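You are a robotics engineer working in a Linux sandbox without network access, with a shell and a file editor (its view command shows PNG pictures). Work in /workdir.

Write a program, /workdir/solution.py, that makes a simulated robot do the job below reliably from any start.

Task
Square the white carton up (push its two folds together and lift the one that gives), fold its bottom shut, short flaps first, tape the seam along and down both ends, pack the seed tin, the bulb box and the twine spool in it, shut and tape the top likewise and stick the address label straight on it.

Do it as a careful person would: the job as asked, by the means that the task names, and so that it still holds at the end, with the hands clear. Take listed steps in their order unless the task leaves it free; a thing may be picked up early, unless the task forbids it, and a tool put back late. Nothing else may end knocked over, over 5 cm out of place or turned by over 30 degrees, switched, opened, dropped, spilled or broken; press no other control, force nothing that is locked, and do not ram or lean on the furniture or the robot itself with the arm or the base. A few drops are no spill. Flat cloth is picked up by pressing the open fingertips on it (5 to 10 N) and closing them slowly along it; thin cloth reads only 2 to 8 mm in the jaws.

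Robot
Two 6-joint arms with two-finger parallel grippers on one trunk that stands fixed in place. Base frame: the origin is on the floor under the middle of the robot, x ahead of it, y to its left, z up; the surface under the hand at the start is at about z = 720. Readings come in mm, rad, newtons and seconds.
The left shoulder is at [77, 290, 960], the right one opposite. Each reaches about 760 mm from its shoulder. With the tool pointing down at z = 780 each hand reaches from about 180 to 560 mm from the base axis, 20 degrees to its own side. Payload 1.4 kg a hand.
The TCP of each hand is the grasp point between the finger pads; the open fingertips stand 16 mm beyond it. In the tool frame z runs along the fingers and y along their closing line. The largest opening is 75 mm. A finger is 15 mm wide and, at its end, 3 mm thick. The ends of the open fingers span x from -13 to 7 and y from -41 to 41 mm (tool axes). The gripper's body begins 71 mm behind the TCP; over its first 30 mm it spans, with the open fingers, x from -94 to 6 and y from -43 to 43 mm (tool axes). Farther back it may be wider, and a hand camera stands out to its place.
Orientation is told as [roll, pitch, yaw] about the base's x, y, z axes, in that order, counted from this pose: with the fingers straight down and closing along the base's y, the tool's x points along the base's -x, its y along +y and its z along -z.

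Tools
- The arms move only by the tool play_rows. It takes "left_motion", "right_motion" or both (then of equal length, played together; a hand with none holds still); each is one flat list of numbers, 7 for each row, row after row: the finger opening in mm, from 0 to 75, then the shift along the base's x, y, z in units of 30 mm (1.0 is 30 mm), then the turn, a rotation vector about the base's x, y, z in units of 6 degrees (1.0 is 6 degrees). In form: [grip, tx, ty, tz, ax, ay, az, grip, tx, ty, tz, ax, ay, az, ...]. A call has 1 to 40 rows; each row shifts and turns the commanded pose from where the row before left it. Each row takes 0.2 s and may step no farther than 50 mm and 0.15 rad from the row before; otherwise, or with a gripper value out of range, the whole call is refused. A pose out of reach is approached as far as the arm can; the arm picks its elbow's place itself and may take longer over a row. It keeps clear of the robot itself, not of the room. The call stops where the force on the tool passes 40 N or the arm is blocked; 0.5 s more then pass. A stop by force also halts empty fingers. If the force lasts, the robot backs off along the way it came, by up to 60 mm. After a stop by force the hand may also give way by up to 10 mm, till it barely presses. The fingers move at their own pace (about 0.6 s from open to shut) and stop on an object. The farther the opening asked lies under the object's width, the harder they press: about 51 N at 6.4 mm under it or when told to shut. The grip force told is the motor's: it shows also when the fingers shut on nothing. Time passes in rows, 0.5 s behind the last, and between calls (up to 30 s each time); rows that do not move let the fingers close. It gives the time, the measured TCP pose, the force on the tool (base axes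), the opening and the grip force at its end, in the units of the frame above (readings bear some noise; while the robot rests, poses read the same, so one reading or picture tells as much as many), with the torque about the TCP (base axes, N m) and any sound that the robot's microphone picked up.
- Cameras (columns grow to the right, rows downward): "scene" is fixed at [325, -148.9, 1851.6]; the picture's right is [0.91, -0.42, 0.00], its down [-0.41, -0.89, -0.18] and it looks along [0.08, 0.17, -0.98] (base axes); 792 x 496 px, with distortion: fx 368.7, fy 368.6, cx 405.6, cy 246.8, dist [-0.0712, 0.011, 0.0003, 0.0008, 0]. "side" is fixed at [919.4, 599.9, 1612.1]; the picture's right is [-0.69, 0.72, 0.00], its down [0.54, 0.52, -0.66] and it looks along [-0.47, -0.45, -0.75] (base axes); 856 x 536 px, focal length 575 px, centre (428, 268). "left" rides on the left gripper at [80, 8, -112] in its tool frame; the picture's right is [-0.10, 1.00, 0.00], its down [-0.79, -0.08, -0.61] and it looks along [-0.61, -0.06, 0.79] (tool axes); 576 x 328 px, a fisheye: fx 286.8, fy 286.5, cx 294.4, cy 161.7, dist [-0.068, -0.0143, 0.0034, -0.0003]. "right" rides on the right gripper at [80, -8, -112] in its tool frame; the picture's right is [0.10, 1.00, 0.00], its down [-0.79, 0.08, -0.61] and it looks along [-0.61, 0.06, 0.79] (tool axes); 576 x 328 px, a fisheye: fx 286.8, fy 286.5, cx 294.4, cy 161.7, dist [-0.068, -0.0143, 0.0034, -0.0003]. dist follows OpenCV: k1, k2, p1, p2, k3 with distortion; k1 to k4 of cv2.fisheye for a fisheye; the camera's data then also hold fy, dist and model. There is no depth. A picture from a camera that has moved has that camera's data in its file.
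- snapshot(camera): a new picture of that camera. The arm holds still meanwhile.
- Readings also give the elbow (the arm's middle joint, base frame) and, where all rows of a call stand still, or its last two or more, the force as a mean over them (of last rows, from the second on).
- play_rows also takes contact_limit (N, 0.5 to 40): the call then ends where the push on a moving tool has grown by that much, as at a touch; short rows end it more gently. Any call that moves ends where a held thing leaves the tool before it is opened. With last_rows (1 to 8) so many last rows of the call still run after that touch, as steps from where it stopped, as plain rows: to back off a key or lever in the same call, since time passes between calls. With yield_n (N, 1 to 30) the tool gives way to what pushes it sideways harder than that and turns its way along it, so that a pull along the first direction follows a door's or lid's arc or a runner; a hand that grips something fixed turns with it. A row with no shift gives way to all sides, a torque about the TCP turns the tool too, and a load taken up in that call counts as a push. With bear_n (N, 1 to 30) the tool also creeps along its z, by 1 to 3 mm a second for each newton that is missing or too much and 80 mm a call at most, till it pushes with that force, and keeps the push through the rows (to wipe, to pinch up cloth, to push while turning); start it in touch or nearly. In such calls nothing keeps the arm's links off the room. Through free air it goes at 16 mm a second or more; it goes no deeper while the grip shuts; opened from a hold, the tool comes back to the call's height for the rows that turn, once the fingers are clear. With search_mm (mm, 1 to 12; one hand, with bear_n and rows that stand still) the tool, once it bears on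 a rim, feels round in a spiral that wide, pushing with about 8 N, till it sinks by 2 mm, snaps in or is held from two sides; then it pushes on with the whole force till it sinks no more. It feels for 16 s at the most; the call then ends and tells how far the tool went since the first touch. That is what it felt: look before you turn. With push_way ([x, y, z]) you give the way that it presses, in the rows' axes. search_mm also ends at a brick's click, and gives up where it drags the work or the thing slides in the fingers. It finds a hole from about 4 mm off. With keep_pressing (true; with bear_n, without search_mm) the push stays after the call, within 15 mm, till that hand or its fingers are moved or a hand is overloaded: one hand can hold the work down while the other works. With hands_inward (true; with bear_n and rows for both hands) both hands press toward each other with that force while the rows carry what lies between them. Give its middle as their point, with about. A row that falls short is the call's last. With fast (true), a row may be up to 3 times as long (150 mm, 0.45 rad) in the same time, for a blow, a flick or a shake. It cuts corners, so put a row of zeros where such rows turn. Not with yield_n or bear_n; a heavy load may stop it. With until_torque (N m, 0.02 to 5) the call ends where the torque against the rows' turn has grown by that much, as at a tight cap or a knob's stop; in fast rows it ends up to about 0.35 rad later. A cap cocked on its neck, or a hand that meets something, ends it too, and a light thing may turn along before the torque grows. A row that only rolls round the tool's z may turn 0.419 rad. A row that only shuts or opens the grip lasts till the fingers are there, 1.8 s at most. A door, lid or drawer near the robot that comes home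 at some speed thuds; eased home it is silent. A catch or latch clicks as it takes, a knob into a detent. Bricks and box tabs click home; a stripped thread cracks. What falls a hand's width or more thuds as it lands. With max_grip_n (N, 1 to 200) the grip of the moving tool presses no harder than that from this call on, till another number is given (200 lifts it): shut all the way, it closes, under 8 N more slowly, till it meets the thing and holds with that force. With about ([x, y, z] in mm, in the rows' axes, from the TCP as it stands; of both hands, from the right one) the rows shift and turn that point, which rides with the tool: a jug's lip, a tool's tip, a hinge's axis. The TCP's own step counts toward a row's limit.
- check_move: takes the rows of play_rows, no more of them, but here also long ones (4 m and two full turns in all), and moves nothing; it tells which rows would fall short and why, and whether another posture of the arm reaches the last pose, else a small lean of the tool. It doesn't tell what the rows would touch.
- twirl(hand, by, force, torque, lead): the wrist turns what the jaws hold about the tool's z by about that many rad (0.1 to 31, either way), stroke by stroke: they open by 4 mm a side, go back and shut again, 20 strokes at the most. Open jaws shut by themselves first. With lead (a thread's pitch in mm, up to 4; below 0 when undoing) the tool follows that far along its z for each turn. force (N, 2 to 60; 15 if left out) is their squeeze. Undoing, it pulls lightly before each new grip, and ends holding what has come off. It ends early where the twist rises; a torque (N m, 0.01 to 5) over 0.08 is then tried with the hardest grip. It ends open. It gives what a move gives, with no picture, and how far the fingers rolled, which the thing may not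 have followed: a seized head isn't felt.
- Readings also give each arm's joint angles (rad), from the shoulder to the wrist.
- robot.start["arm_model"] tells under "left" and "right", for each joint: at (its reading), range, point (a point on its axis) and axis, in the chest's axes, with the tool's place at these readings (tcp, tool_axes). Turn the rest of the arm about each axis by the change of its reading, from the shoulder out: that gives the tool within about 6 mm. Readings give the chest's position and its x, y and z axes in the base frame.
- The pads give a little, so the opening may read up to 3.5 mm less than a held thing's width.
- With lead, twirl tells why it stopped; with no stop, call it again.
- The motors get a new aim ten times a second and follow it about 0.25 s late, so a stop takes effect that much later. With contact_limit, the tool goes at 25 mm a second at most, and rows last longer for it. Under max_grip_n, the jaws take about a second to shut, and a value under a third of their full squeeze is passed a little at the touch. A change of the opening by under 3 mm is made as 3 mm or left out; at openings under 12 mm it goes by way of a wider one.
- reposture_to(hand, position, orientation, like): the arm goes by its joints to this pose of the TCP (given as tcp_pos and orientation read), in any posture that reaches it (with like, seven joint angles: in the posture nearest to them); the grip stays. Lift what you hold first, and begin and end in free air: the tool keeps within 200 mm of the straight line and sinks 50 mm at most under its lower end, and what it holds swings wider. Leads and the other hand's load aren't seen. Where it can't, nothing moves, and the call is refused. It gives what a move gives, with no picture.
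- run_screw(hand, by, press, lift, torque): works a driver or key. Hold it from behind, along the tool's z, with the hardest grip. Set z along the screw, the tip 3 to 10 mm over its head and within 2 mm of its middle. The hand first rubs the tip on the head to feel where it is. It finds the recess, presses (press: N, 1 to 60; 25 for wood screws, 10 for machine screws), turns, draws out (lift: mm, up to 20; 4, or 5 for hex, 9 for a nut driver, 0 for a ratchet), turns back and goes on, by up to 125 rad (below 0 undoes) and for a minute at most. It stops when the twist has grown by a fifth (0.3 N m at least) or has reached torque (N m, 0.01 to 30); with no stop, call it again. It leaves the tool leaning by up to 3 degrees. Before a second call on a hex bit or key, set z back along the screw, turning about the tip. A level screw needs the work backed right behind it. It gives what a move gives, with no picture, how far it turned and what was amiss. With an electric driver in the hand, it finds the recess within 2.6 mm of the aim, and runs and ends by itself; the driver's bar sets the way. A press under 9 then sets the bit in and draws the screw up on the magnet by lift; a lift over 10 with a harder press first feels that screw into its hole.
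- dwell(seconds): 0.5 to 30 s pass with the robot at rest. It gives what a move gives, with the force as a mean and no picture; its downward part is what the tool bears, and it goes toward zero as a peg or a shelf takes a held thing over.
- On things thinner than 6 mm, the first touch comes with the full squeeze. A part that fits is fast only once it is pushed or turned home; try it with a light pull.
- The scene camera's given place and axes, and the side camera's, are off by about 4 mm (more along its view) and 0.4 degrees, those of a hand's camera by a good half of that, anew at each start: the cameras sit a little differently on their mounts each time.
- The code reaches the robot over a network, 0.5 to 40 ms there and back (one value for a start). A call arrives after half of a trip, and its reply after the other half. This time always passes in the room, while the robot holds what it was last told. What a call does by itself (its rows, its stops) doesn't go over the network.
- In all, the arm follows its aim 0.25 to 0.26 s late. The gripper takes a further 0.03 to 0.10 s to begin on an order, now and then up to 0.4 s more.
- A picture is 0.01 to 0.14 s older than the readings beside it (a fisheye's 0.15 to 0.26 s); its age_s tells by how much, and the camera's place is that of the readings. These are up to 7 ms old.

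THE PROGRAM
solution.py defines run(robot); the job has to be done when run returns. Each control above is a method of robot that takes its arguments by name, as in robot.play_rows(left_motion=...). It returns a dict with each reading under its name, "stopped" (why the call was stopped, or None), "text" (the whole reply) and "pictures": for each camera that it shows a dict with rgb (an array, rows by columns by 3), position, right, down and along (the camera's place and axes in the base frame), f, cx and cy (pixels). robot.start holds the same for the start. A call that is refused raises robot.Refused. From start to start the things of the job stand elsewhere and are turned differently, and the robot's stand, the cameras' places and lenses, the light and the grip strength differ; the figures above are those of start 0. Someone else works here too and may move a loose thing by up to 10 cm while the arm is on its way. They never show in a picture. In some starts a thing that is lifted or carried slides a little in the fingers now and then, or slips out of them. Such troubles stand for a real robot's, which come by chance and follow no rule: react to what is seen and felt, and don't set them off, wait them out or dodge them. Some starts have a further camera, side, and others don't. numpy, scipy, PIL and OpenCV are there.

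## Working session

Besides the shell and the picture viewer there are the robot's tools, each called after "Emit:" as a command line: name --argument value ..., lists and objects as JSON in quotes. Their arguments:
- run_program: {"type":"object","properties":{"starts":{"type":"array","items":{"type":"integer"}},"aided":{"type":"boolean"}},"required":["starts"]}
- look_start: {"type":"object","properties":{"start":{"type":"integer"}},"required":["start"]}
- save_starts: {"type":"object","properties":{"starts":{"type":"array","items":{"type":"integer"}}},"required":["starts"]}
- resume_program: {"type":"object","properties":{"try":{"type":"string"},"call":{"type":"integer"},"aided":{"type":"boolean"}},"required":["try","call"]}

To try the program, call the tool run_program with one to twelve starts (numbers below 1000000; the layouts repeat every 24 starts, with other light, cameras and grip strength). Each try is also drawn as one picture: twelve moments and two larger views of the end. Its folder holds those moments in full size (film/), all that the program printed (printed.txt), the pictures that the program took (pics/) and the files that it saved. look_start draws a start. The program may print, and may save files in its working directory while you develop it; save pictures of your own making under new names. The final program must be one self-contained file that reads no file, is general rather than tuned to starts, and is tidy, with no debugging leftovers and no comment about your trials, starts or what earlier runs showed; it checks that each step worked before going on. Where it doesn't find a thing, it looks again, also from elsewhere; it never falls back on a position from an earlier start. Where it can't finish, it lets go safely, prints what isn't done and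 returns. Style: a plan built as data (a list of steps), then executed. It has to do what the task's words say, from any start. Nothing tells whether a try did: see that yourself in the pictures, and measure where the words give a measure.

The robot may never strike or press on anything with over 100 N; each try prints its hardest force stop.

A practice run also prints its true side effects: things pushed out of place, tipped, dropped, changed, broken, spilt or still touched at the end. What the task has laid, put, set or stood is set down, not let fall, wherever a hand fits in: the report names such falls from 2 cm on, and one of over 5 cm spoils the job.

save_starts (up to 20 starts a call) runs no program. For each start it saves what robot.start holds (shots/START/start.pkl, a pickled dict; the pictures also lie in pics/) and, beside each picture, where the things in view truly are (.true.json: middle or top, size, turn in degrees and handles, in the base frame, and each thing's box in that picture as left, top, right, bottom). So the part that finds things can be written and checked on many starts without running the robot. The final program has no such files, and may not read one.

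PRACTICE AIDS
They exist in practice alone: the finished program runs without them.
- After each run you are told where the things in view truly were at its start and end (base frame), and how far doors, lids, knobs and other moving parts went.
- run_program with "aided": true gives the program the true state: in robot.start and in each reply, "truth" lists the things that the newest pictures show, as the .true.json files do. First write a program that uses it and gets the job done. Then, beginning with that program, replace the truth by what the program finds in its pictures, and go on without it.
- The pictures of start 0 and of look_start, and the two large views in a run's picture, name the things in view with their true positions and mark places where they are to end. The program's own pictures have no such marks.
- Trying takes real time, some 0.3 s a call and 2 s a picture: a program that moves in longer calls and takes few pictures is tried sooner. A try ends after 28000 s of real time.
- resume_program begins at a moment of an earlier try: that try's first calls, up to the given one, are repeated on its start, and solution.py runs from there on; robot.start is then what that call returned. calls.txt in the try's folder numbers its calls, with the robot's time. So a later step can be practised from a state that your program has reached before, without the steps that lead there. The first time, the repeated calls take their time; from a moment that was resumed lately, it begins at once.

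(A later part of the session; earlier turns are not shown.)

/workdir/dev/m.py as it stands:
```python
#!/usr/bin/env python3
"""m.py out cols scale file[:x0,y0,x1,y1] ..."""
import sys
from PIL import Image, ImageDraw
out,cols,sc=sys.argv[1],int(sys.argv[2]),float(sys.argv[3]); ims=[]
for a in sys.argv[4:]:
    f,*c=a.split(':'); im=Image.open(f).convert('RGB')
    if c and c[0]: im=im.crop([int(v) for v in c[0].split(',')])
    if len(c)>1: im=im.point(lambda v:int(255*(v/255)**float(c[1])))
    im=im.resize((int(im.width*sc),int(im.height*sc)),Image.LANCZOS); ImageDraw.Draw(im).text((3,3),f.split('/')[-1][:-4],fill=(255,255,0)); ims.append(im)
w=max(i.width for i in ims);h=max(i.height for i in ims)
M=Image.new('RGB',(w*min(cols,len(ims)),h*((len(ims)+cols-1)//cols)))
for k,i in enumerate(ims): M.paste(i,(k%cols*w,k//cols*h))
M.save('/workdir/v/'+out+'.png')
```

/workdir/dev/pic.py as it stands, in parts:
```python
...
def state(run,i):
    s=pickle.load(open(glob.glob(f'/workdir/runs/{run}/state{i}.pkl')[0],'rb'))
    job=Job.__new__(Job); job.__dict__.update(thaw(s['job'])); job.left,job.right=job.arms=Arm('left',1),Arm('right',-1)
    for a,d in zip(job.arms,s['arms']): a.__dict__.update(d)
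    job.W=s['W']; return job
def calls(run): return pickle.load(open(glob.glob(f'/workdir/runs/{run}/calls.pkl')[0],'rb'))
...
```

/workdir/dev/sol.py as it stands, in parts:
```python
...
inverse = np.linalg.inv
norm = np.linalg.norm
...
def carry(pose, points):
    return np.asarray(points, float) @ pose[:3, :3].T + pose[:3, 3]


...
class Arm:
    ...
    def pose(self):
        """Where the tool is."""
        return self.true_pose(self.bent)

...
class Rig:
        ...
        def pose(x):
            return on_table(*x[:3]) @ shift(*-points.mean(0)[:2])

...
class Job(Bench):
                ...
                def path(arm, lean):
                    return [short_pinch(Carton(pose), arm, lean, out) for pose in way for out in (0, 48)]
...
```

```bash
cd /workdir/dev/src; cat 40_carton.py; cd ..; cat pic.py d10.py build.py harness.py ed.py
```

```text
# ---------------------------------------------------------------- the opened carton

# Search grids: the steps of shift, turn, shear and flap angle, and how many of each to either side.
COARSE_GRIDS = ((8, 4, 0, 0), (17, 11, 0, 0)), ((7, 4, 0, 8), (10, 7, 0, 11))
FINE_GRIDS = ((2.5, 1.5, 3, 3), (3, 2, 2, 30)), ((1.5, 1, 2, 2), (2, 1, 2, 4)), ((0.7, 0.4, 0.7, 1), (2, 2, 1, 2))


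def tape_mask(picture):
    r, g, b = balanced(picture)
    return ndimage.binary_opening((r > 1.9 * b) & (g > 1.35 * b) & (r > 0.25), np.ones((2, 2)))


def taped(picture, face, stretch):
    """The share of a stretch of a face's x axis that is under tape, which is redder than the card beside it."""
    red, _, blue = np.moveaxis(picture.colours(grid(face, stretch, (-7, 0, 7, -55, 55))) + 8.0, 2, 0)
    return (red[:3] / blue[:3] > 1.25 * np.median(red[3:] / blue[3:])).mean()


def covered(picture, balls):
    """The pixels that some balls hide."""
    mask = np.zeros(picture.grey.shape, np.uint8)
    radii = (balls[:, 3] + 9) * picture.focal[0] / norm(balls[:, :3] - picture.pose[:3, 3], axis=1)
    for pixel, radius in zip(picture.project(balls[:, :3]).astype(int).tolist(), radii):
        cv2.circle(mask, pixel, int(radius + 1), 1, -1)
    return mask > 0


def edge_maps(picture, hidden):
    """How much each pixel speaks for (above 0) or against an edge, in twelve directions; then for a brown cut edge.

    Beside that, how much more it speaks against one by looking like the bare table.
    """
    red, _, blue = np.moveaxis(np.log(picture.rgb.astype(np.float32) + 25), 2, 0)
    unknown = hidden | ndimage.binary_dilation(ndimage.binary_erosion(tape_mask(picture)), iterations=4)
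    u, v = np.meshgrid(np.arange(-6, 7), np.arange(-6, 7))
    edges, cuts = [], []
    for angle in range(0, 180, 15):
        along, across = (u * cos(angle) + v * sin(angle)) / 2.5, v * cos(angle) - u * sin(angle)
        bell = np.exp(-(along ** 2 + across ** 2) / 2)
        step, line = (bell * (np.average(shape, weights=bell) - shape) / bell.sum() for shape in (across, across ** 2))
        edges.append(np.hypot(cv2.filter2D(blue, -1, step), cv2.filter2D(blue, -1, line)) / 0.06)
        cuts.append(cv2.filter2D(red - blue, -1, line).clip(0) / 0.035)
    strength = np.float32(edges + cuts)
    bare = ~ndimage.binary_fill_holes(ndimage.maximum_filter(balanced(picture).mean(0), 3) > 1.15)
    doubt = np.float32([bare] * 12 + [0 * bare] * 12) * 0.7 / (1 + (2 * strength) ** 2)
    return (strength / (strength + 1) - 0.22) * ~unknown, doubt * ~unknown


def rim(panel):
    """Points round a panel: each with the next 1 mm along the edge and, on a flap, one 1 mm out of the cut."""
    _, y, z = panel.half
    is_flap = 2 * z < FLAP + 1
    corners = np.array([(0, y, -z), (0, y, z), (0, -y, z), (0, -y, -z), (0, y, -z)])[:5 - is_flap]
    return carry(panel.pose, np.vstack([
        np.linspace(a, b, int(norm(b - a) / 12) + 2)[1:-1, None] + [0 * X, unit(b - a), is_flap * np.cross(unit(b - a), X)]
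        for a, b in zip(corners, corners[1:])]))


def in_sight(points, eye, panels):
    """Which points no panel hides from the eye."""
    seen = np.ones(len(points), bool)
    for panel in panels:
        start, end = carry(inverse(panel.pose), points), carry(inverse(panel.pose), eye)
        crossing = start + (end - start) * (start[:, :1] / (start[:, :1] - end[0]))
        seen &= (start[:, 0] * np.sign(end[0]) > -1) | (abs(crossing) > panel.half).any(1)
    return seen


def carton_edges(picture, carton, angles, searching):
    """The edge points in sight, which of them show a cut, and their weights for the body and each flap's angles."""
    panels, eye = carton.panels(), picture.pose[:3, 3]
    parts = list(enumerate(panels))[4:] + [(i, carton.flap_panel(i, a)) for i in range(4) for a in angles[i]]
    rims = [rim(panel) for _, panel in parts]
    rims = [r[in_sight(r[:, 0], eye, panels[:i] + panels[i + 1:])] for (i, _), r in zip(parts, rims)]
    rims[:8] = [np.vstack(rims[:8])]
    points, body = np.vstack(rims), len(rims[0])
    pixels = picture.project(points[:, 0])
    along = picture.project(points[:, 1]) - pixels
    # Edges that fall on the body's in the picture add little.
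    crowd = (np.exp(-cdist(pixels, pixels[:body]) ** 2 / 8) * (unit(along) @ unit(along[:body]).T) ** 4).sum(1)
    crowd[body:] = 1 + 4 * searching * crowd[body:]
    facing = ((points[:, 2] - points[:, 0]) * unit(eye - points[:, 0])).sum(1).clip(0.3) - 0.3
    weights = np.repeat(np.eye(len(rims)), [len(r) for r in rims], 0) * norm(along, axis=1, keepdims=True)
    weights = np.vstack([weights * ((1 - facing) / crowd)[:, None], 3 * (weights * facing[:, None])[facing > 0]])
    return (np.vstack([points, points[facing > 0]]), np.arange(len(weights)) >= len(points),
            np.float32(weights / norm(along, axis=1).max()))


def fit_carton(picture, maps, carton, expected, steps, counts):
    """The best-matching carton on a grid of shifts, turns and shears, each flap at its best angle; and its score."""
    shifts, turns, shears, swings = (step * np.arange(-count, count + 1) for step, count in zip(steps, counts))
    shifts = np.array([(x, y, 0) for x in shifts for y in shifts])
    maps = ndimage.maximum_filter(maps, (1, 3, 3)) if steps[0] > 4 else maps
    angles = [np.unique([SHUT] if angle == SHUT else np.clip(angle + swings, -4, 89)) for angle in carton.flaps[:4]]
    best = (-np.inf,)
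    for shear in shears:
        sheared = carton.sheared(carton.corner + shear)
        edges, cut, weights = carton_edges(picture, sheared, angles, swings.max() > 20)
        for turn in turns:
            pose = nudged(sheared.pose, np.array([0, 0, 0, 0, 0, turn]))
            points = carry(pose @ inverse(sheared.pose), edges)
            direction = np.round(bearing(np.diff(picture.project(points), axis=1)[:, 0].T) / 15) % 12
            pixels = picture.project(points[:, 0] + shifts[:, None]).clip(0, np.array(maps.shape[:0:-1]) - 1)
            pixels[..., 1] += (direction + 12 * cut) * maps.shape[1]
            scores = cv2.remap(maps.reshape(-1, maps.shape[2]), np.float32(pixels), None, cv2.INTER_LINEAR) @ weights
            body, *flaps = np.split(scores, np.cumsum([1, *map(len, angles[:3])]), 1)
            flaps = [score - np.minimum(abs(a - usual) / 16, 2) for score, a, usual in zip(flaps, angles, expected.flaps)]
            total = body[:, 0] + sum(score.max(1) for score in flaps) - abs(sheared.corner - expected.corner) / 8
            at = total.argmax()
            if total[at] > best[0]:
                found = sheared.folded({i: float(angles[i][flaps[i][at].argmax()]) for i in range(4)})
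                best = total[at], found._replace(pose=shift(*shifts[at]) @ pose)
    return best


def find_carton(picture, guesses, balls):
    """The carton in a picture from above, starting from guesses at it; or None. The balls may hide parts of it."""
    maps, doubt = edge_maps(picture, covered(picture, balls))
    fits = []
    for guess, coarse in product(guesses, COARSE_GRIDS):
        carton = fit_carton(picture, maps - doubt, guess, guess, *coarse)[1]
        fits.append((*fit_carton(picture, maps - doubt, carton, guess, *FINE_GRIDS[0]), guess))
    score, carton, guess = max(fits, key=lambda fit: fit[0])
    for fine in FINE_GRIDS[1:]:
        score, carton = fit_carton(picture, maps, carton, guess, *fine)
    return carton if score > (15 if carton.flaps[LEFT] == SHUT else 32) else None


def lying_carton(flat, corner):
    return Carton(flat @ shift(-75, 0, 1.5) @ rx(90) @ rz(180 + corner) @ shift(-WIDTH / 2) @ rz(-corner), corner)


def find_lying(picture, before, balls):
    """The flat carton's pose and None; or, if it is open to some degree, its pose if flat and the carton; or None."""
    flat = find_flat(picture)
    if flat is not None:
        return flat, None
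    carton = find_carton(picture, [lying_carton(before, corner) for corner in (79, 58, 38, 18)], balls)
    if carton is None:
        return None
    return on_table(*carton.wall(LEFT)[:2, 3], bearing(-carton.pose[:, 0])) @ shift(75), carton
import sys,json,glob,pickle; sys.path.insert(0,'/workdir/dev')
from sol import *
from PIL import Image
def load(f):
    d=json.load(open(f[:-4]+'.json')); d['rgb']=np.array(Image.open(f).convert('RGB')); return Picture(d)
def scenes(run): return sorted(glob.glob(f'/workdir/runs/{run}/pics/*scene.png'),key=lambda f:int(f.split('/')[-1].split('_')[0]))
def crop(p,ctr,r=66,k=3):
    u,v=p.project(np.array(ctr,float)).astype(int); im=cv2.resize(p.rgb[v-r:v+r,u-r:u+r],None,fx=k,fy=k,interpolation=cv2.INTER_CUBIC)
    return im,(lambda P:(p.project(P)-[u-r,v-r]+.5)*k-.5)
def sheet(ims,cols=4,out='a'):
    ims=list(ims); ims+=[ims[0]*0]*(-len(ims)%cols); Image.fromarray(np.vstack([np.hstack(ims[i:i+cols]) for i in range(0,len(ims),cols)])).save(f'/workdir/v/{out}.png')
def overlay(p,c,txt='',r=70,k=2.6):
    im,px=crop(p,c.pose[:3,3],r,k); P=c.panels()
    for i,b in enumerate(P):
        q=rim(b)[:,0]; q=q[in_sight(q,p.pose[:3,3],P[:i]+P[i+1:])]
        for u in px(q): cv2.circle(im,tuple(np.int32(u*16)),20,(255,0,0) if i<4 else (0,90,255),-1,cv2.LINE_AA,4)
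    cv2.putText(im,txt,(2,12),0,.42,(255,255,0)); return im
def thaw(v):
    if isinstance(v,tuple) and v and isinstance(v[0],str) and v[0][0]=='@': return globals()[v[0][1:]](*v[1])
    if isinstance(v,dict): return {k:thaw(x) for k,x in v.items()}
    return [thaw(x) for x in v] if isinstance(v,list) else v
def state(run,i):
    s=pickle.load(open(glob.glob(f'/workdir/runs/{run}/state{i}.pkl')[0],'rb'))
    job=Job.__new__(Job); job.__dict__.update(thaw(s['job'])); job.left,job.right=job.arms=Arm('left',1),Arm('right',-1)
    for a,d in zip(job.arms,s['arms']): a.__dict__.update(d)
    job.W=s['W']; return job
def calls(run): return pickle.load(open(glob.glob(f'/workdir/runs/{run}/calls.pkl')[0],'rb'))
def hand_pics(run,job):
    """(n, arm, Picture, bent) for every hand picture of a run"""
    fs=sorted([f for f in glob.glob(f'/workdir/runs/{run}/pics/*.png') if f.endswith(('left.png','right.png')) and not f.split('/')[-1].startswith('000')],key=lambda f:int(f.split('/')[-1].split('_')[0]))
    out=[]
    for n,name,k,r in calls(run):
        if name!='snapshot': last=r
        elif k['camera'] in('left','right'):
            a=getattr(job,k['camera']); a.joints=np.delete(last[a.name+'_joint angles'],2); a.way=np.zeros(6); out.append([n,a,None,a.bent,last[a.name+'_width']])
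    for o,f in zip(out[::-1],fs[::-1]): o[2]=load(f); o[2].pose=o[1].camera_pose(o[3])
    return out
np.set_printoptions(precision=1,suppress=True,linewidth=200)
def snaps(run,cam='scene'):
    fs=sorted(glob.glob(f'/workdir/runs/{run}/pics/*{cam}.png'),key=lambda f:int(f.split('/')[-1].split('_')[0]))
    return dict(zip([c[0] for c in calls(run) if c[1]=='snapshot' and c[2]['camera']==cam][::-1],fs[::-1]))
def commands(run,side):
    """{n:(commanded joints, actual joints)}"""
    a=Arm(side,1 if side=='left' else -1); out={}; sent=None
    for n,name,k,r in calls(run):
        if name=='reposture_to' and k['hand']==side: sent=a.links(np.delete(k['like'],2))[6]
        if name=='play_rows' and side+'_motion' in k:
            for row in np.reshape(k[side+'_motion'],(-1,7)): sent=nudged(sent,row[1:]*[30,30,30,6,6,6])
        if name!='snapshot' and sent is not None: out[n]=(a.solve(sent)[0],np.delete(r[side+'_joint angles'],2))
    return out
def fits(run): return {f['n']:{**f,'guesses':thaw(f['guesses']),'found':thaw(f['found'])} for f in pickle.load(open(f'/workdir/runs/{run}/fits.pkl','rb'))}
from pic import *
ims=[]
for run,name,ctr in (('094_start43',GUN,(419,465,740)),('094_start25',GUN,(430,380,740)),('094_start37',SPOOL,(461,389,740)),('094_start39',LABEL,(575,-276,790)),('094_start41',GUN,(520,420,740))):
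    f=scenes(run)[-2]; p=load(f); r=45 if run[-2:] not in('25','41') else 90
    a=crop(p,ctr,r,135/r)[0]; m=TINTS[name](*balanced(p)); print(run,[(len(x[0]),x[1].round()) for x in patches(p,name)])
    p.rgb=p.rgb.copy(); p.rgb[m]=(0,255,255); ims.append(np.vstack([a,crop(p,ctr,r,135/r)[0]]))
sheet(ims,5)
#!/usr/bin/env python3
"""build.py final | build.py dev [exp.py] [from=RUN:STEP] [until=STEP]"""
import sys,glob
src='\n\n'.join(open(f).read() for f in sorted(glob.glob('/workdir/dev/src/*.py')))
open('/workdir/dev/sol.py','w').write(src)
if len(sys.argv)>1:
    if sys.argv[1]=='dev':
        opt=dict(a.split('=',1) for a in sys.argv[2:] if '=' in a)
        src+='\n\nOPT=%r\n'%opt+open('/workdir/dev/harness.py').read()
        for a in sys.argv[2:]:
            if '=' not in a: src+='\n'+open(a).read()
    open('/workdir/solution.py','w').write(src)
compile(src,'solution.py','exec')
# ================= dev harness
import pickle, os, sys, traceback, copy
np.set_printoptions(precision=1,suppress=True,linewidth=200)
LOG=open('log.txt','w')
def log(*a):
    print(f'[{SPY.n} {SPY.t:.0f}s]',*a,file=LOG,flush=True)
class Spy:
    def __init__(s,robot): s.r=robot; s.start=robot.start; s.Refused=robot.Refused; s.n=0; s.t=0; s.truth={}; s.calls=[]; s.k=0; s.W=np.eye(4)
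    def __getattr__(s,name):
        def call(**k):
            s.n+=1
            try: r=getattr(s.r,name)(**k)
            except s.Refused as e: log('REFUSED',name,e); raise
            s.t=r.get('time_s',s.t)
            if name=='snapshot':
                s.fresh={t['name']:t for t in r.get('truth',[])}; s.truth.update(s.fresh)
            if r.get('stopped'): log('STOP',r['stopped'])
            if name!='snapshot':
                extra=[l for l in r['text'].split('\n') if not l.startswith(('left_','right_','time_s','chest','left joints','right joints','stops so far','stopped in'))]
                if extra: print('    ',extra,file=TRACE,flush=True)
                if [l for l in extra if not l.startswith('heard') or 'thud' in l]: log('TEXT',extra)
            s.calls.append((s.n,name,k,{a:b for a,b in r.items() if a not in('pictures','text')}))
            return r
        return call
SPY=None
def tr(job,*names,cams=('scene','side'),tag=''):
    """picture(s) + truth in the program's frame"""
    from PIL import Image
    T={}
    for c in cams:
        r=SPY.snapshot(camera=c); T.update(SPY.fresh); d=r['pictures'][c]; im=d['rgb']
        if c in('scene','side'):
            p=Picture(d); ctr=np.array(FOCUS,float); u,v=p.project(ctr); h=p.focal[0]*FOCUS_R/norm(p.pose[:3,3]-ctr)
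            up=p.project(ctr+[30,0,0])-[u,v]; ang=bearing(up)+90 if c=='scene' else 0
            M=cv2.getRotationMatrix2D((float(u),float(v)),float(ang),200/h); M[:,2]+=[200-u,200-v]; im=cv2.warpAffine(im,M,(400,400),flags=cv2.INTER_CUBIC)
        else: im=im[::-1,::-1]
        os.makedirs('v',exist_ok=True); Image.fromarray(im).save(f'v/{SPY.k:03d}_{tag}_{c}.png')
    SPY.k+=1; out=[]
    for n,t in T.items():
        m=n.replace('white carton ','')
        if 'now' in t and 'angles' in names and abs(t['now'])>.5: out.append(''.join(w[0] for w in m.split()[:2])+f"={t['now']:g}")
    out.sort()
    for n,t in T.items():
        m=n.replace('white carton ','')
        if m in names: out.append(f"| {m} {carry(SPY.W,t.get('centre',t.get('top')))} yaw {t.get('yaw')} tilt {t.get('tilt')} {t.get('foot_top_z','')}"+(f" h{carry(SPY.W,t['handles'][0])}" if 'handles' in t else ''))
    log(f'#{SPY.k-1}',tag,*out); return T
FOCUS=[460,0,800]; FOCUS_R=290
def st(job,tag=''):
    log(tag,*[f'{a.name[0]} tip{a.tip} lag{a.lag} w{a.width} F{a.force};' for a in job.arms if norm(a.aim-PARKED)>.01])
def gauge(job):
    T=SPY.start.get('truth')
    if T:
        t={t['name']:t for t in T}['white carton inside']; F=shift(*t['top'][:2],TABLE)@rz(t['yaw'])@shift(75,44.3); SPY.W=job.flat@inverse(F)
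    log('errors',job.left.errors,job.right.errors,'flat',job.flat[:2,3],bearing(job.flat[:,0]))
def brief(T,names=None):
    out=[]
    for n,t in sorted(T.items()):
        m=n.replace('white carton ','')
        if 'now' in t:
            if abs(t['now'])>2 and abs(t['now']-90)>1 and not names: out.append(''.join(w[0] for w in m.split()[:2])+f"={t['now']:.0f}")
        elif m in (names or ['inside']): out.append(f"{m} {carry(SPY.W,t.get('centre',t.get('top'))).round()} y{t.get('yaw')}"+(f" t{t['tilt']}" if t.get('tilt') else ''))
    return ' '.join(out)
def shot(tag,cams=None):
    cams=cams or (['side'] if 'side' in SPY.start['pictures'] or SPY.side else ['scene'])
    global log
    keep,log=log,lambda *a:None
    try: return tr(None,cams=cams,tag=tag)
    finally: log=keep
def wrap_method(cls,name,after):
    f=getattr(cls,name)
    def g(self,*a,**k):
        r=f(self,*a,**k); after(self,r,*a,**k); return r
    setattr(cls,name,g)
def told(j,*a,**k):
    c=j.carton; log('carton',c.pose[:2,3].round(),round(bearing(c.pose[:,0]),1),'c',round(c.corner),np.int32(c.flaps[:4]),getattr(find_carton,'last',''),'|',brief(SPY.fresh))
TRUE={TIN:TIN,BULBS:BULBS,SPOOL:SPOOL,GUN:'red tape gun',LABEL:'address label'}
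def told_thing(j,p,name):
    p=p@shift(-141,50) if name==GUN else p; log('see',p[:2,3].round(),round(bearing(p[:,0])),'|',brief(SPY.fresh,[TRUE[name]]))
def moved_note(j,r,*legs,**k):
    f=sys._getframe(2)
    while f.f_code.co_name in('travel','go','shut','park','g','bring','settle'): f=f.f_back
    name=f.f_code.co_name; arms=[a for a in j.arms if any(a in l for l in legs)]
    print(SPY.n,f'{SPY.t:.0f}s',name,f.f_lineno-f.f_code.co_firstlineno,*[f'{a.name[0]} {a.tip.round()} lag{a.lag.round()} a{norm(difference(a.pose,a.goal)[3:]):.0f} w{a.width:.0f}' for a in arms],file=TRACE,flush=True)
    if name in OPT.get('film','').split(','): print('   #',SPY.k,brief(T:=shot(name,OPT.get('cams','').split(',') if 'cams' in OPT else None)),brief(T,OPT.get('watch','-').replace('_',' ').split(',')),file=TRACE,flush=True)
FITS=[]; _fc=find_carton
def find_carton(picture,guesses,balls):
    c=_fc(picture,guesses,balls); FITS.append(dict(n=SPY.n,guesses=freeze(list(guesses)),balls=balls,found=freeze(c),truth=SPY.fresh,W=SPY.W)); return c
_ft=fit_carton
def fit_carton(*a):
    r=_ft(*a); find_carton.last=[round(float(r[0]))]; return r
_tp=taped
def taped(*a):
    r=_tp(*a); log('taped',round(r,2)); return r
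_fp=find_print
def find_print(*a):
    r=_fp(*a); log('print',r,brief(SPY.fresh,['address label','inside'])); return r
TRACE=open('trace.txt','w')
def run(robot):
    global SPY
    SPY=Spy(robot); first=0; SPY.side='side' in robot.start['pictures']
    wrap_method(Job,'see_carton',told); wrap_method(Job,'glimpse',told); wrap_method(Job,'see_lying',lambda j,r:told(j) if j.carton else log('flat')); wrap_method(Job,'touch',lambda j,r,*a:log('touch',round(r,1))); wrap_method(Job,'see',told_thing); wrap_method(Job,'move',moved_note); wrap_method(Job,'inside',lambda j,r,n:log('inside',r,brief(SPY.fresh,[TIN,BULBS,SPOOL]))); wrap_method(Job,'land_roller',lambda j,*a:log('rise',round(j.rise,1)))
    rec=Job.recover
    def recover(j):
        e=sys.exc_info()[1]; log('TROUBLE',str(e)[:90],[f'{f.name}:{f.lineno}' for f in traceback.extract_tb(e.__traceback__)[1:] if f.name!='g']); shot('trouble',['scene']+['side']*SPY.side)
        try: rec(j)
        except Exception as e2: log('RECOVER FAILED',e2); raise
    Job.recover=recover
    if 'from' in OPT:
        d,k=OPT['from'].split(':'); first=int(k)
        state=pickle.load(open(__import__('glob').glob(f'/workdir/runs/{d}*/state{first}.pkl')[0],'rb'))
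        job=Job.__new__(Job); job.__dict__.update(thaw(state['job'])); job.robot=SPY
        job.left,job.right=job.arms=Arm('left',1),Arm('right',-1)
        for a,s in zip(job.arms,state['arms']): a.__dict__.update(s)
        for k,v in Job(SPY).__dict__.items() if 'left_width' in robot.start else (): job.__dict__.setdefault(k,v)
        SPY.n,SPY.W,SPY.t,SPY.side=state['n'],state['W'],state['t'],state['side']
    else: job=Job(SPY)
    for i,step in enumerate(PLAN+[None]):
        if i<first: continue
        if i>first: job.wait()
        pickle.dump(dict(job=freeze({k:v for k,v in job.__dict__.items() if k not in('robot','left','right','arms')}),arms=[a.__dict__ for a in job.arms],n=SPY.n,W=SPY.W,t=SPY.t,side=SPY.side),open(f'state{i}.pkl','wb'))
        if step is None or str(i)==OPT.get('until'): log('== end',i); break
        log('== step',i,step[0])
        try:
            if 'retry' in OPT: attempt(job,*step,tries=int(OPT['retry']))
            else: step[1](job,*step[2:])
            if i==1: gauge(job)
        except Exception as e:
            log('EXC',repr(e),[f'{f.name}:{f.lineno}' for f in traceback.extract_tb(e.__traceback__)[1:] if f.name!='g']); print('EXC',i,e); shot('exc',['scene']+['side']*SPY.side); break
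    pickle.dump(FITS,open('fits.pkl','wb')); pickle.dump(SPY.calls,open('calls.pkl','wb'))
def freeze(v):
    if isinstance(v,(Carton,Block)): return ('@'+type(v).__name__,tuple(v))
    if isinstance(v,dict): return {k:freeze(x) for k,x in v.items()}
    return [freeze(x) for x in v] if isinstance(v,list) else v
def thaw(v):
    if isinstance(v,tuple) and v and isinstance(v[0],str) and v[0][0]=='@': return globals()[v[0][1:]](*v[1])
    if isinstance(v,dict): return {k:thaw(x) for k,x in v.items()}
    return [thaw(x) for x in v] if isinstance(v,list) else v
def sub(f,a,b):
    f=f if '/' in f else __import__('glob').glob(f'/workdir/dev/src/{f}*')[0]
    s=open(f).read(); assert s.count(a)==1,(f,a[:60],s.count(a)); open(f,'w').write(s.replace(a,b))
def between(f,a,b,new):
    f=f if '/' in f else __import__('glob').glob(f'/workdir/dev/src/{f}*')[0]
    s=open(f).read(); assert s.count(a)==1,(f,a[:60],s.count(a)); i=s.index(a); k=s.index(b,i+1) if b else len(s); open(f,'w').write(s[:i]+new+s[k:])
```

```bash
cd /workdir; dev/lg 094_start41 23 | cut -c1-260 | head -40; echo; dev/tr 094_start41 582 640 | cut -c1-200
```

```text
[579] == 23
[580] see [549 467] -43 | red tape gun [545 470 749] y-44.0
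[589] [487 17] 46.7 c 91 [75 45 80 52] [69] | bt=44 lt=87
[593] [491 18] 47.2 c 91 [90 90 90 90] [35] | 
[596] rise 3.1
[606] touch -1.2
[607] [528 32] 54.4 c 94 [90 90 90 90] [45] | bt=51 [528 31 728] y-125.0
[613] rise -6.0
[626] STOP stopped in row 1 (left hand): the force on the tool passed its limit at 90 N (the readings are from after the stop)
[628] TROUBLE stopped in row 1 (left hand): the force on the tool passed its limit at 90 N (the readings ['tape:1747', 'set_down:1308', 'move:584']
[638] [528 32] 54.4 c 94 [90 90 90 90] [14] | bt=52 [601 378 728] y-56.0 lt=87
[638] taped 0.0
[645] TROUBLE the tape gun is not to be seen ['tape:1741', 'take_gun:1340', 'see:1131', 'search:1107']
[661] TROUBLE the tape gun is not to be seen ['tape:1741', 'take_gun:1340', 'see:1131', 'search:1107']
[677] TROUBLE the tape gun is not to be seen ['tape:1741', 'take_gun:1340', 'see:1131', 'search:1107']
[686] EXC Failed(Failed('the tape gun is not to be seen')) ['attempt:1912']

582 close_on 3 l [502 487 763] lag[1 -1 0] a0 w60
584 close_on 4 l [502 488 762] lag[1 -1 1] a0 w60
586 close_on 5 l [503 486 734] lag[2 -2 -1] a0 w60
587 close_on 8 l [503 486 732] lag[2 -2 1] a0 w22
588 close_on 15 l [506 486 799] lag[-1 -1 -1] a1 w22
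590 first_strip 7 r [432 -46 925] lag[1 4 2] a0 w75
591 first_strip 8 r [429 -47 885] lag[4 5 7] a1 w75
592 first_strip 9 r [430 -44 824] lag[3 2 1] a1 w36
594 first_strip 13 l [501 35 868] lag[-1 -3 8] a1 w22
595 first_strip 14 l [500 35 835] lag[0 -2 3] a0 w22
596 land_roller 1 l [501 36 827] lag[-1 -3 1] a1 w22
597 run_out 3 l [553 92 826] lag[4 2 1] a1 w22
598 run_out 4 l [573 109 824] lag[-1 1 5] a1 w22
599 run_out 5 l [572 109 809] lag[-1 1 3] a0 w22
600 run_out 6 l [564 104 805] lag[4 1 6] a3 w22
601 run_out 7 l [566 102 761] lag[2 4 -1] a3 w22
602 run_out 8 l [571 106 767] lag[-3 0 -4] a2 w22
603 run_out 9 l [596 133 890] lag[-1 2 5] a1 w22
604 first_strip 17 r [427 -46 864] lag[6 4 6] a2 w36
605 whole_strip 6 r [501 -65 861] lag[-4 2 -2] a1 w0
606 touch 2 r [501 -70 823] lag[-4 7 1] a2 w0
608 whole_strip 9 l [446 -73 883] lag[0 -5 2] a1 w22
609 whole_strip 10 l [482 -17 797] lag[-24 -45 11] a8 w22
610 whole_strip 11 l [481 -15 809] lag[-23 -46 14] a8 w22
611 whole_strip 12 l [451 -60 822] lag[4 -4 11] a2 w22
612 whole_strip 13 l [474 -36 828] lag[1 -1 5] a1 w22
613 land_roller 1 l [456 -26 793] lag[18 -12 34] a6 w22
614 whole_strip 15 l [471 -1 791] lag[27 -4 27] a5 w22
615 run_out 3 l [574 113 800] lag[11 2 18] a4 w22
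616 run_out 4 l [592 126 824] lag[5 8 -4] a1 w22
617 run_out 5 l [592 126 815] lag[5 8 -13] a2 w22
618 run_out 6 l [574 109 814] lag[20 20 -12] a5 w22
619 run_out 7 l [574 104 796] lag[20 25 -45] a8 w22
620 run_out 8 l [551 97 748] lag[43 32 6] a9 w22
621 run_out 9 l [616 161 880] lag[1 1 5] a1 w22
622 whole_strip 17 r [505 -70 872] lag[-8 7 2] a3 w0
623 set_down 2 l [553 475 849] lag[-46 18 -51] a13 w22
624 set_down 3 l [554 477 845] lag[-47 16 -98] a16 w22
625 set_down 5 l [554 475 838] lag[-47 17 -107] a16 w22
631 recover 8 l [558 492 822] lag[-3 -3 -1] a1 w63
632 recover 9 l [541 497 887] lag[-2 1 0] a0 w63
633 recover 8 r [502 -68 875] lag[0 0 0] a0 w0
634 recover 9 r [510 -120 906] lag[-4 0 0] a1 w0
635 recover 13 l [225 531 992] lag[-3 0 0] a0 w63 r [224 -537 994] lag[-2 0 -1] a1 w0
640 search 4 l [224 530 991] lag[-2 0 1] a0 w63 r [224 -537 994] lag[-2 0 -1] a1 w0
```

```bash
cd /workdir; cat dev/d11.py; python3 - <<'E'
import sys; sys.path.insert(0,'dev')
from pic import *
c=calls('094_start41')
for n,name,k,r in c:
    if n in (586,587,588,590,600):
        for t in r.get('truth',[]):
            if 'gun' in t['name'] or 'tape' in t['name']: print(n,name,t)
E
```

```text
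from pic import *
import sys
for run in sys.argv[1:]:
    j=state(run,5); a=j.left; a.load=(4,carry(inverse(GUN_REST@TAPING),(-125,42,29))); out=[]; prev=None
    for n,name,k,r in calls(run):
        if name!='snapshot': last=r
        t=[t for t in r.get('truth',[]) if t['name']=='red tape gun']
        if t and n>150 and 15<last['left_width']<26 and t[0]['centre'][2]>770 and t[0]!=prev:
            a.joints=np.delete(last['left_joint angles'],2); out.append(f"{n}{name[0]}:{carry(TAPING@inverse(a.pose),carry(j.W,t[0]['centre'])).round()} g{last['left_grip_force']:.0f}"); prev=t[0]; keep=t[0]
    print(run,*out)
print(keep)
586 play_rows {'name': 'red tape gun', 'centre': [543.0, 474.0, 749.0], 'size': [307.0, 125.0, 58.0], 'yaw': -44.0, 'tilt': 0, 'foot_top_z': [720.0, 778.0], 'handles': [[464.0, 526.0, 749.0]]}
587 play_rows {'name': 'red tape gun', 'centre': [542.0, 473.0, 749.0], 'size': [307.0, 125.0, 58.0], 'yaw': -43.0, 'tilt': 0, 'foot_top_z': [720.0, 778.0], 'handles': [[462.0, 523.0, 749.0]]}
588 play_rows {'name': 'red tape gun', 'centre': [547.0, 473.0, 789.0], 'size': [307.0, 125.0, 58.0], 'yaw': -42.0, 'tilt': 14, 'foot_top_z': [724.0, 854.0], 'handles': [[467.0, 520.0, 811.0]]}
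590 play_rows {'name': 'red tape gun', 'centre': [544.0, 472.0, 787.0], 'size': [307.0, 125.0, 58.0], 'yaw': -42.0, 'tilt': 14, 'foot_top_z': [721.0, 853.0], 'handles': [[465.0, 520.0, 810.0]]}
600 play_rows {'name': 'red tape gun', 'centre': [666.0, 179.0, 901.0], 'size': [307.0, 125.0, 58.0], 'yaw': -116.0, 'tilt': 94, 'foot_top_z': [793.0, 1009.0], 'handles': [[709.0, 263.0, 913.0]]}
```

```bash
cd /workdir/dev; ls ../runs | tail -60 | tr '\n' ' '; cat > d12.py <<'E'
from pic import *
import sys,os
NAMES={'red tape gun':'gun','seed tin':'tin','bulb box':'box','twine spool':'spool'}
for d in sorted(glob.glob('/workdir/runs/'+sys.argv[1])):
    run=os.path.basename(d)
    if not os.path.exists(d+'/state5.pkl') or not os.path.exists(d+'/calls.pkl'): continue
    j=state(run,5); out=[]; prev={}
    for n,name,k,r in calls(run):
        if name=='snapshot': continue
        for a in j.arms:
            a.joints=np.delete(r[a.name+'_joint angles'],2); a.way=np.zeros(6)
            if r[a.name+'_grip_force']<4:
                prev.pop(a.name,None); continue
            if a.name in prev and r[a.name+'_width']<10:
                out.append(f'{n}:{prev[a.name][0]} OUT'); prev.pop(a.name); continue
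            for t in r.get('truth',[]):
                if t['name'] in NAMES and r[a.name+'_width']>15:
                    c=carry(j.W,t.get('handles',[t['centre']])[0])
                    if norm(c-a.pose[:3,3])>70: continue
                    a.load=(4,np.array([60,0,0])) if NAMES[t['name']]=='gun' and c[2]>760 else (0,np.zeros(3))
                    p=carry(inverse(a.pose),carry(j.W,t['centre']))
                    if a.name in prev and norm(p-prev[a.name][1])>6: out.append(f"{prev[a.name][2]}-{n}:{NAMES[t['name']]} {(p-prev[a.name][1]).round()} g{r[a.name+'_grip_force']:.0f}")
                    prev[a.name]=(NAMES[t['name']],p,n)
    print(run,*out)
E
OMP_NUM_THREADS=1 python3 d12.py '09[0-4]*' | cut -c1-600
```

```text
079_start9 080_start22 081_start0 081_start10 081_start13 081_start22 081_start3 081_start9 082_start0 083_start0 083_start10 083_start13 083_start22 083_start3 083_start9 084_start0 085_start0 085_start1 085_start10 085_start13 085_start21 085_start22 085_start4 085_start9 086_start21 087_start10 087_start11 087_start12 087_start2 087_start21 087_start4 087_start5 087_start6 087_start7 087_start8 088_start2 089_start2 090_start2 091_start10 091_start11 091_start2 091_start20 091_start21 091_start5 091_start7 091_start8 092_start11 093_start11 094_start24 094_start25 094_start27 094_start33 094_start37 094_start38 094_start39 094_start40 094_start41 094_start42 094_start43 094_start47 091_start10 77-78:gun [-2.  9. -1.] g50 251-253:gun [-10.   3.   6.] g50 260-261:gun [0. 6. 1.] g50 281-282:gun [13. -4. -7.] g50 368-369:box [ 2. -5. -2.] g12 393-394:spool [7. 0. 1.] g12 521-523:gun [-12.   6.   5.] g50 525-526:gun [ 4. -3.  3.] g50 530-531:gun [-1.  6.  0.] g50 548-549:gun [ 1.  6. -0.] g50 551-552:gun [13. -5. -6.] g50 578-579:gun [ 1. -8.  1.]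 g50
091_start11 283-285:gun [-7. -5.  0.] g53 287-288:gun [ 5. -4.  2.] g52 293-294:gun [ 3. -6.  1.] g53 308-309:gun [-5.  4. -3.] g53 311-312:gun [ 3. -7.  1.] g53 313-314:gun [ 7.  7. -0.] g53 410-411:box [-1. -7.  0.] g13 441-442:spool [-9. -1. -9.] g14 557-559:gun [-5. -5.  2.] g53 564-565:gun [-5.  1. -4.] g53 585-586:gun [ 2. -6.  1.] g53 587-588:gun [ 7.  6. -1.] g53
091_start2 263-265:gun [-1. -6.  3.] g52 273-274:gun [ 4. -5.  1.] g52 291-292:gun [ 3. -6.  0.] g52 293-294:gun [ 4.  7. -3.] g52 379-380:box [-0.  7. -1.] g12 534-536:gun [-0. -5.  5.] g52 538-539:gun [ 5. -3.  1.] g52 544-545:gun [ 2. -6.  1.] g52 561-562:gun [0. 6. 3.] g52 562-563:gun [ 2. -7.  1.] g53 564-565:gun [ 4.  6. -4.] g52
091_start20 260-262:gun [-0. -6.  3.] g51 269-270:gun [-4.  6.  1.] g50 270-271:gun [ 4. -7.  1.] g51 285-286:gun [-4.  4. -3.] g51 288-289:gun [ 2. -6.  1.] g51 290-291:gun [ 6.  6. -3.] g51 374-375:box [-1. -7. -1.] g12 520-521:gun [ 3. -6.  1.] g51 535-536:gun [-4.  3. -3.] g51 538-539:gun [ 3. -8.  2.] g51 540-541:gun [ 6.  5. -4.] g51
091_start21 73-74:tin [-4. 11. -0.] g10 270-272:gun [-0. -4.  5.] g55 280-281:gun [ 3. -5.  3.] g55 297-298:gun [-0.  5.  4.] g55 298-299:gun [ 2. -7.  2.] g56 354-355:tin [-3.  9.  0.] g10 378-379:box [ 1. 12. -1.] g14
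091_start5 245:gun OUT 267-269:gun [-3. -5.  2.] g58 276-277:gun [-1.  6.  2.] g58 277-278:gun [ 4. -6.  1.] g58 294-295:gun [-2.  6. -0.] g58 295-296:gun [ 3. -6.  1.] g58 297-298:gun [ 7.  7. -1.] g58 325-327:gun [-3. -5.  4.] g58 341-342:gun [ 7.  5. -2.] g58 561-562:gun [-5.  3. -3.] g58 563-564:gun [-0.  7.  2.] g58 564-565:gun [ 3. -5.  0.] g58 579-580:gun [-4.  3. -4.] g58 584-585:gun [ 6.  5. -3.] g58
091_start7 255-257:gun [-2. -7.  4.] g60 264-265:gun [-2.  6.  2.] g60 265-266:gun [ 3. -7.  0.] g60 285-286:gun [ 6.  7. -3.] g60 515-517:gun [-2. -6.  3.] g60 522-523:gun [-5.  3. -3.] g60 524-525:gun [1. 6. 2.] g60 525-526:gun [ 2. -7.  1.] g60 540-541:gun [-5.  3. -3.] g60 543-544:gun [ 2. -5.  2.] g60 545-546:gun [ 4.  6. -4.] g59
091_start8 92-93:spool [-7.  0. -0.] g13 274-276:gun [-4. -8.  2.] g53 283-284:gun [-1.  6. -0.] g54 284-285:gun [ 3. -7.  3.] g53 299-300:gun [-5.  3. -3.] g53 301-302:gun [-1.  6.  1.] g54 302-303:gun [ 2. -8.  1.] g53 304-305:gun [ 6.  7. -3.] g53 334-336:gun [-2. -7.  2.] g53 350-351:gun [ 6.  5. -3.] g53 456-457:spool [-5.  0. -4.] g14 583-584:gun [ 6. -5.  2.] g54 586-587:gun [-5.  3. -3.] g53 589-590:gun [ 2. -5.  1.] g53 604-605:gun [-5.  2. -3.] g53 607-608:gun [ 4. -8.  2.] g53 609-610:gun [ 6.  5. -4.] g53
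094_start24 280-282:gun [-8. -9.  6.] g51 289-290:gun [-2.  6.  0.] g51 290-291:gun [ 2. -8.  2.] g50 305-306:gun [-5.  4. -3.] g51 307-308:gun [-1.  7. -0.] g50 308-309:gun [ 3. -8.  1.] g51 310-311:gun [ 9.  9. -7.] g51 420-421:spool [3. 5. 3.] g13 421-422:spool [-6.  1. -4.] g13 545-547:gun [-6. -7.  8.] g51 554-555:gun [-1.  7.  0.] g51 555-556:gun [ 5. -7.  2.] g51 570-571:gun [-4.  3. -4.] g51 572-573:gun [-1.  6.  0.] g51 573-574:gun [ 4. -6.  1.] g51 575-576:gun [10.  9. -8.] g51
094_start25 271-273:gun [-2. -8.  5.] g55 299-300:gun [ 3. -7.  1.] g55 301-302:gun [ 3.  8. -4.] g55 363-364:tin [ 4.  4. -4.] g12 383-384:box [ 6.  6. -5.] g12 384-385:box [-1. -6.  1.] g12 532-534:gun [-2. -9.  4.] g55 563:gun OUT
094_start27 261-263:gun [-5. -5.  3.] g57 268-269:gun [-5.  2. -4.] g57 286-287:gun [-4.  3. -4.] g57 289-290:gun [ 3. -5.  3.] g57 291-292:gun [ 7.  4. -4.] g57 537-538:gun [ 1. -5.  2.] g57 557-558:gun [ 8.  4. -4.] g57
094_start33 83-84:gun [2. 8. 3.] g53 275-276:gun [-3.  6.  1.] g53 276-277:gun [ 4. -6. -0.] g53 291-292:gun [-4.  4. -4.] g52 294-295:gun [ 3. -7. -0.] g53 296-297:gun [6. 5. 1.] g54 407-408:spool [-5. -1. -3.] g14 541-542:gun [ 3. -6. -0.] g53 556-557:gun [-5.  2. -3.] g54 558-559:gun [-2.  6.  0.] g53 559-560:gun [ 3. -7.  1.] g53 561-562:gun [ 7.  4. -2.] g53 586-587:gun [-2. -7. -3.] g53
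094_start37 74:gun OUT 112-112:gun [-93.  71.  15.] g56 322-324:gun [ 1. -9.  0.] g56 329-330:gun [-3.  4. -3.] g56 331-332:gun [-1.  7.  2.] g56 332-333:gun [ 1. -7.  0.] g56 349-350:gun [1. 7. 1.] g57 350-351:gun [-0. -7. -0.] g56 352-353:gun [5. 9. 1.] g56 414-415:tin [ 2.  7. -4.] g11 436-437:box [ 7.  4. -5.] g13 437-438:box [-2. -6. -2.] g13
094_start38 292-294:gun [-1. -7.  1.] g51 301-302:gun [-2.  6.  0.] g51 302-303:gun [ 4. -7. -0.] g50 319-320:gun [-4.  5.  0.] g51 320-321:gun [  2. -10.  -1.] g51 321-322:gun [4. 4. 1.] g51 322-323:gun [4. 8. 0.] g51 569-571:gun [-3. -6.  1.] g51 579-580:gun [ 3. -7.  2.] g51 599-600:gun [ 8.  7. -1.] g52
094_start40 75-76:gun [-3.  6. -3.] g58 254-256:gun [ -9. -11.   9.] g58 263-264:gun [-3.  7.  0.] g58 264-265:gun [ 4. -9. -0.] g58 268-270:gun [11.  4. -1.] g58 279-280:gun [-4.  3. -4.] g58 281-282:gun [-3.  8. -1.] g58 282-283:gun [ 3. -8.  0.] g58 284-285:gun [14. 10. -8.] g58 395-396:spool [-8. -0. -2.] g8 518-520:gun [-9. -8.  9.] g58 525-526:gun [-4.  3. -3.] g58 527-528:gun [-2.  8. -0.] g58 528-529:gun [  2. -10.   0.] g58 532-534:gun [ 6.  2. -1.] g58 545-546:gun [-1.  8.  0.] g58 546-547:gun [ 2. -8. -1.] g58 548-549:gun [15.  8. -7.] g58 578-579:gun [ 4. -6.  4.] g58
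094_start41 277-279:gun [-3. -7.  4.] g61 286-287:gun [-2.  5.  1.] g60 287-288:gun [ 3. -6.  1.] g60 302-303:gun [-4.  4. -3.] g60 305-306:gun [ 2. -6.  1.] g60 307-308:gun [ 6.  7. -1.] g60 587-588:gun [-2. -2. 28.] g60 592-594:gun [-4. -5.  2.] g60 596-597:gun [ 6. -5.  2.] g60 599-600:gun [-5.  3. -3.] g60 622-623:gun [12.  5. -6.] g60 624-625:gun [ 4. -3. -8.] g60
094_start42 80:gun OUT 291-293:gun [-0. -9.  0.] g58 300-301:gun [-1.  7.  1.] g58 301-302:gun [ 2. -7.  0.] g58 316-317:gun [-4.  3. -4.] g58 318-319:gun [-0.  7.  2.] g58 319-320:gun [ 2. -8. -0.] g58 321-322:gun [4. 8. 0.] g58 585-586:gun [1. 6. 0.] g58 586-587:gun [ 1. -6.  1.] g58 603-604:gun [1. 6. 1.] g58 606-607:gun [3. 7. 1.] g58
094_start43
094_start47 295-297:gun [-3. -5.  0.] g60 304-305:gun [-1.  8.  1.] g60 305-306:gun [ 1. -8. -0.] g60 322-323:gun [-0.  7.  1.] g60 323-324:gun [ 2. -8.  1.] g60 325-326:gun [ 6.  8. -1.] g60 453-454:spool [ 5.  3. -1.] g16 593-594:gun [0. 6. 0.] g60 594-595:gun [ 2. -6. -0.] g60 611-612:gun [1. 6. 1.] g60 612-613:gun [ 2. -7.  1.] g60 614-615:gun [ 5.  6. -1.] g60 616:gun OUT 644-646:gun [ 1. -8.  7.] g60 657-658:gun [-0.  8. -0.] g60 658-659:gun [ 2. -8.  1.] g60 660-661:gun [6. 6. 0.] g60
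```

```bash
cd /workdir; ls runs/05[0-2]*/pics/*left.png runs/06[2-9]*/pics/*left.png 2>/dev/null | head -30; ls runs/094_start41/film | head -30; ls runs/094_start41 runs/094_start41/v
```

```text
runs/050_start9/pics/202_left.png
runs/050_start9/pics/232_left.png
runs/051_start9/pics/235_left.png
runs/066_start9/pics/271_left.png
runs/066_start9/pics/302_left.png
runs/068_start9/pics/291_left.png
runs/068_start9/pics/330_left.png
00_0s.png
01_417s.png
02_798s.png
03_1031s.png
04_1135s.png
05_1330s.png
06_1466s.png
07_1584s.png
08_1591s.png
09_1607s.png
10_1620s.png
11_1634s.png
runs/094_start41:
calls.pkl
calls.txt
film
film.png
fits.pkl
log.txt
pics
printed.txt
solution.py
state0.pkl
state1.pkl
state10.pkl
state11.pkl
state12.pkl
state13.pkl
state14.pkl
state15.pkl
state16.pkl
state17.pkl
state18.pkl
state19.pkl
state2.pkl
state20.pkl
state21.pkl
state22.pkl
state23.pkl
state3.pkl
state4.pkl
state5.pkl
state6.pkl
state7.pkl
state8.pkl
state9.pkl
trace.txt
v

runs/094_start41/v:
000_trouble_scene.png
000_trouble_side.png
001_trouble_scene.png
001_trouble_side.png
002_trouble_scene.png
002_trouble_side.png
003_trouble_scene.png
003_trouble_side.png
004_trouble_scene.png
004_trouble_side.png
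005_trouble_scene.png
005_trouble_side.png
006_exc_scene.png
006_exc_side.png
```

```bash
cd /workdir/dev; python3 m.py a 3 0.7 ../runs/050_start9/pics/2*_left.png ../runs/051_start9/pics/235_left.png ../runs/066_start9/pics/*_left.png ../runs/068_start9/pics/291_left.png
```

```text
(no output)
```

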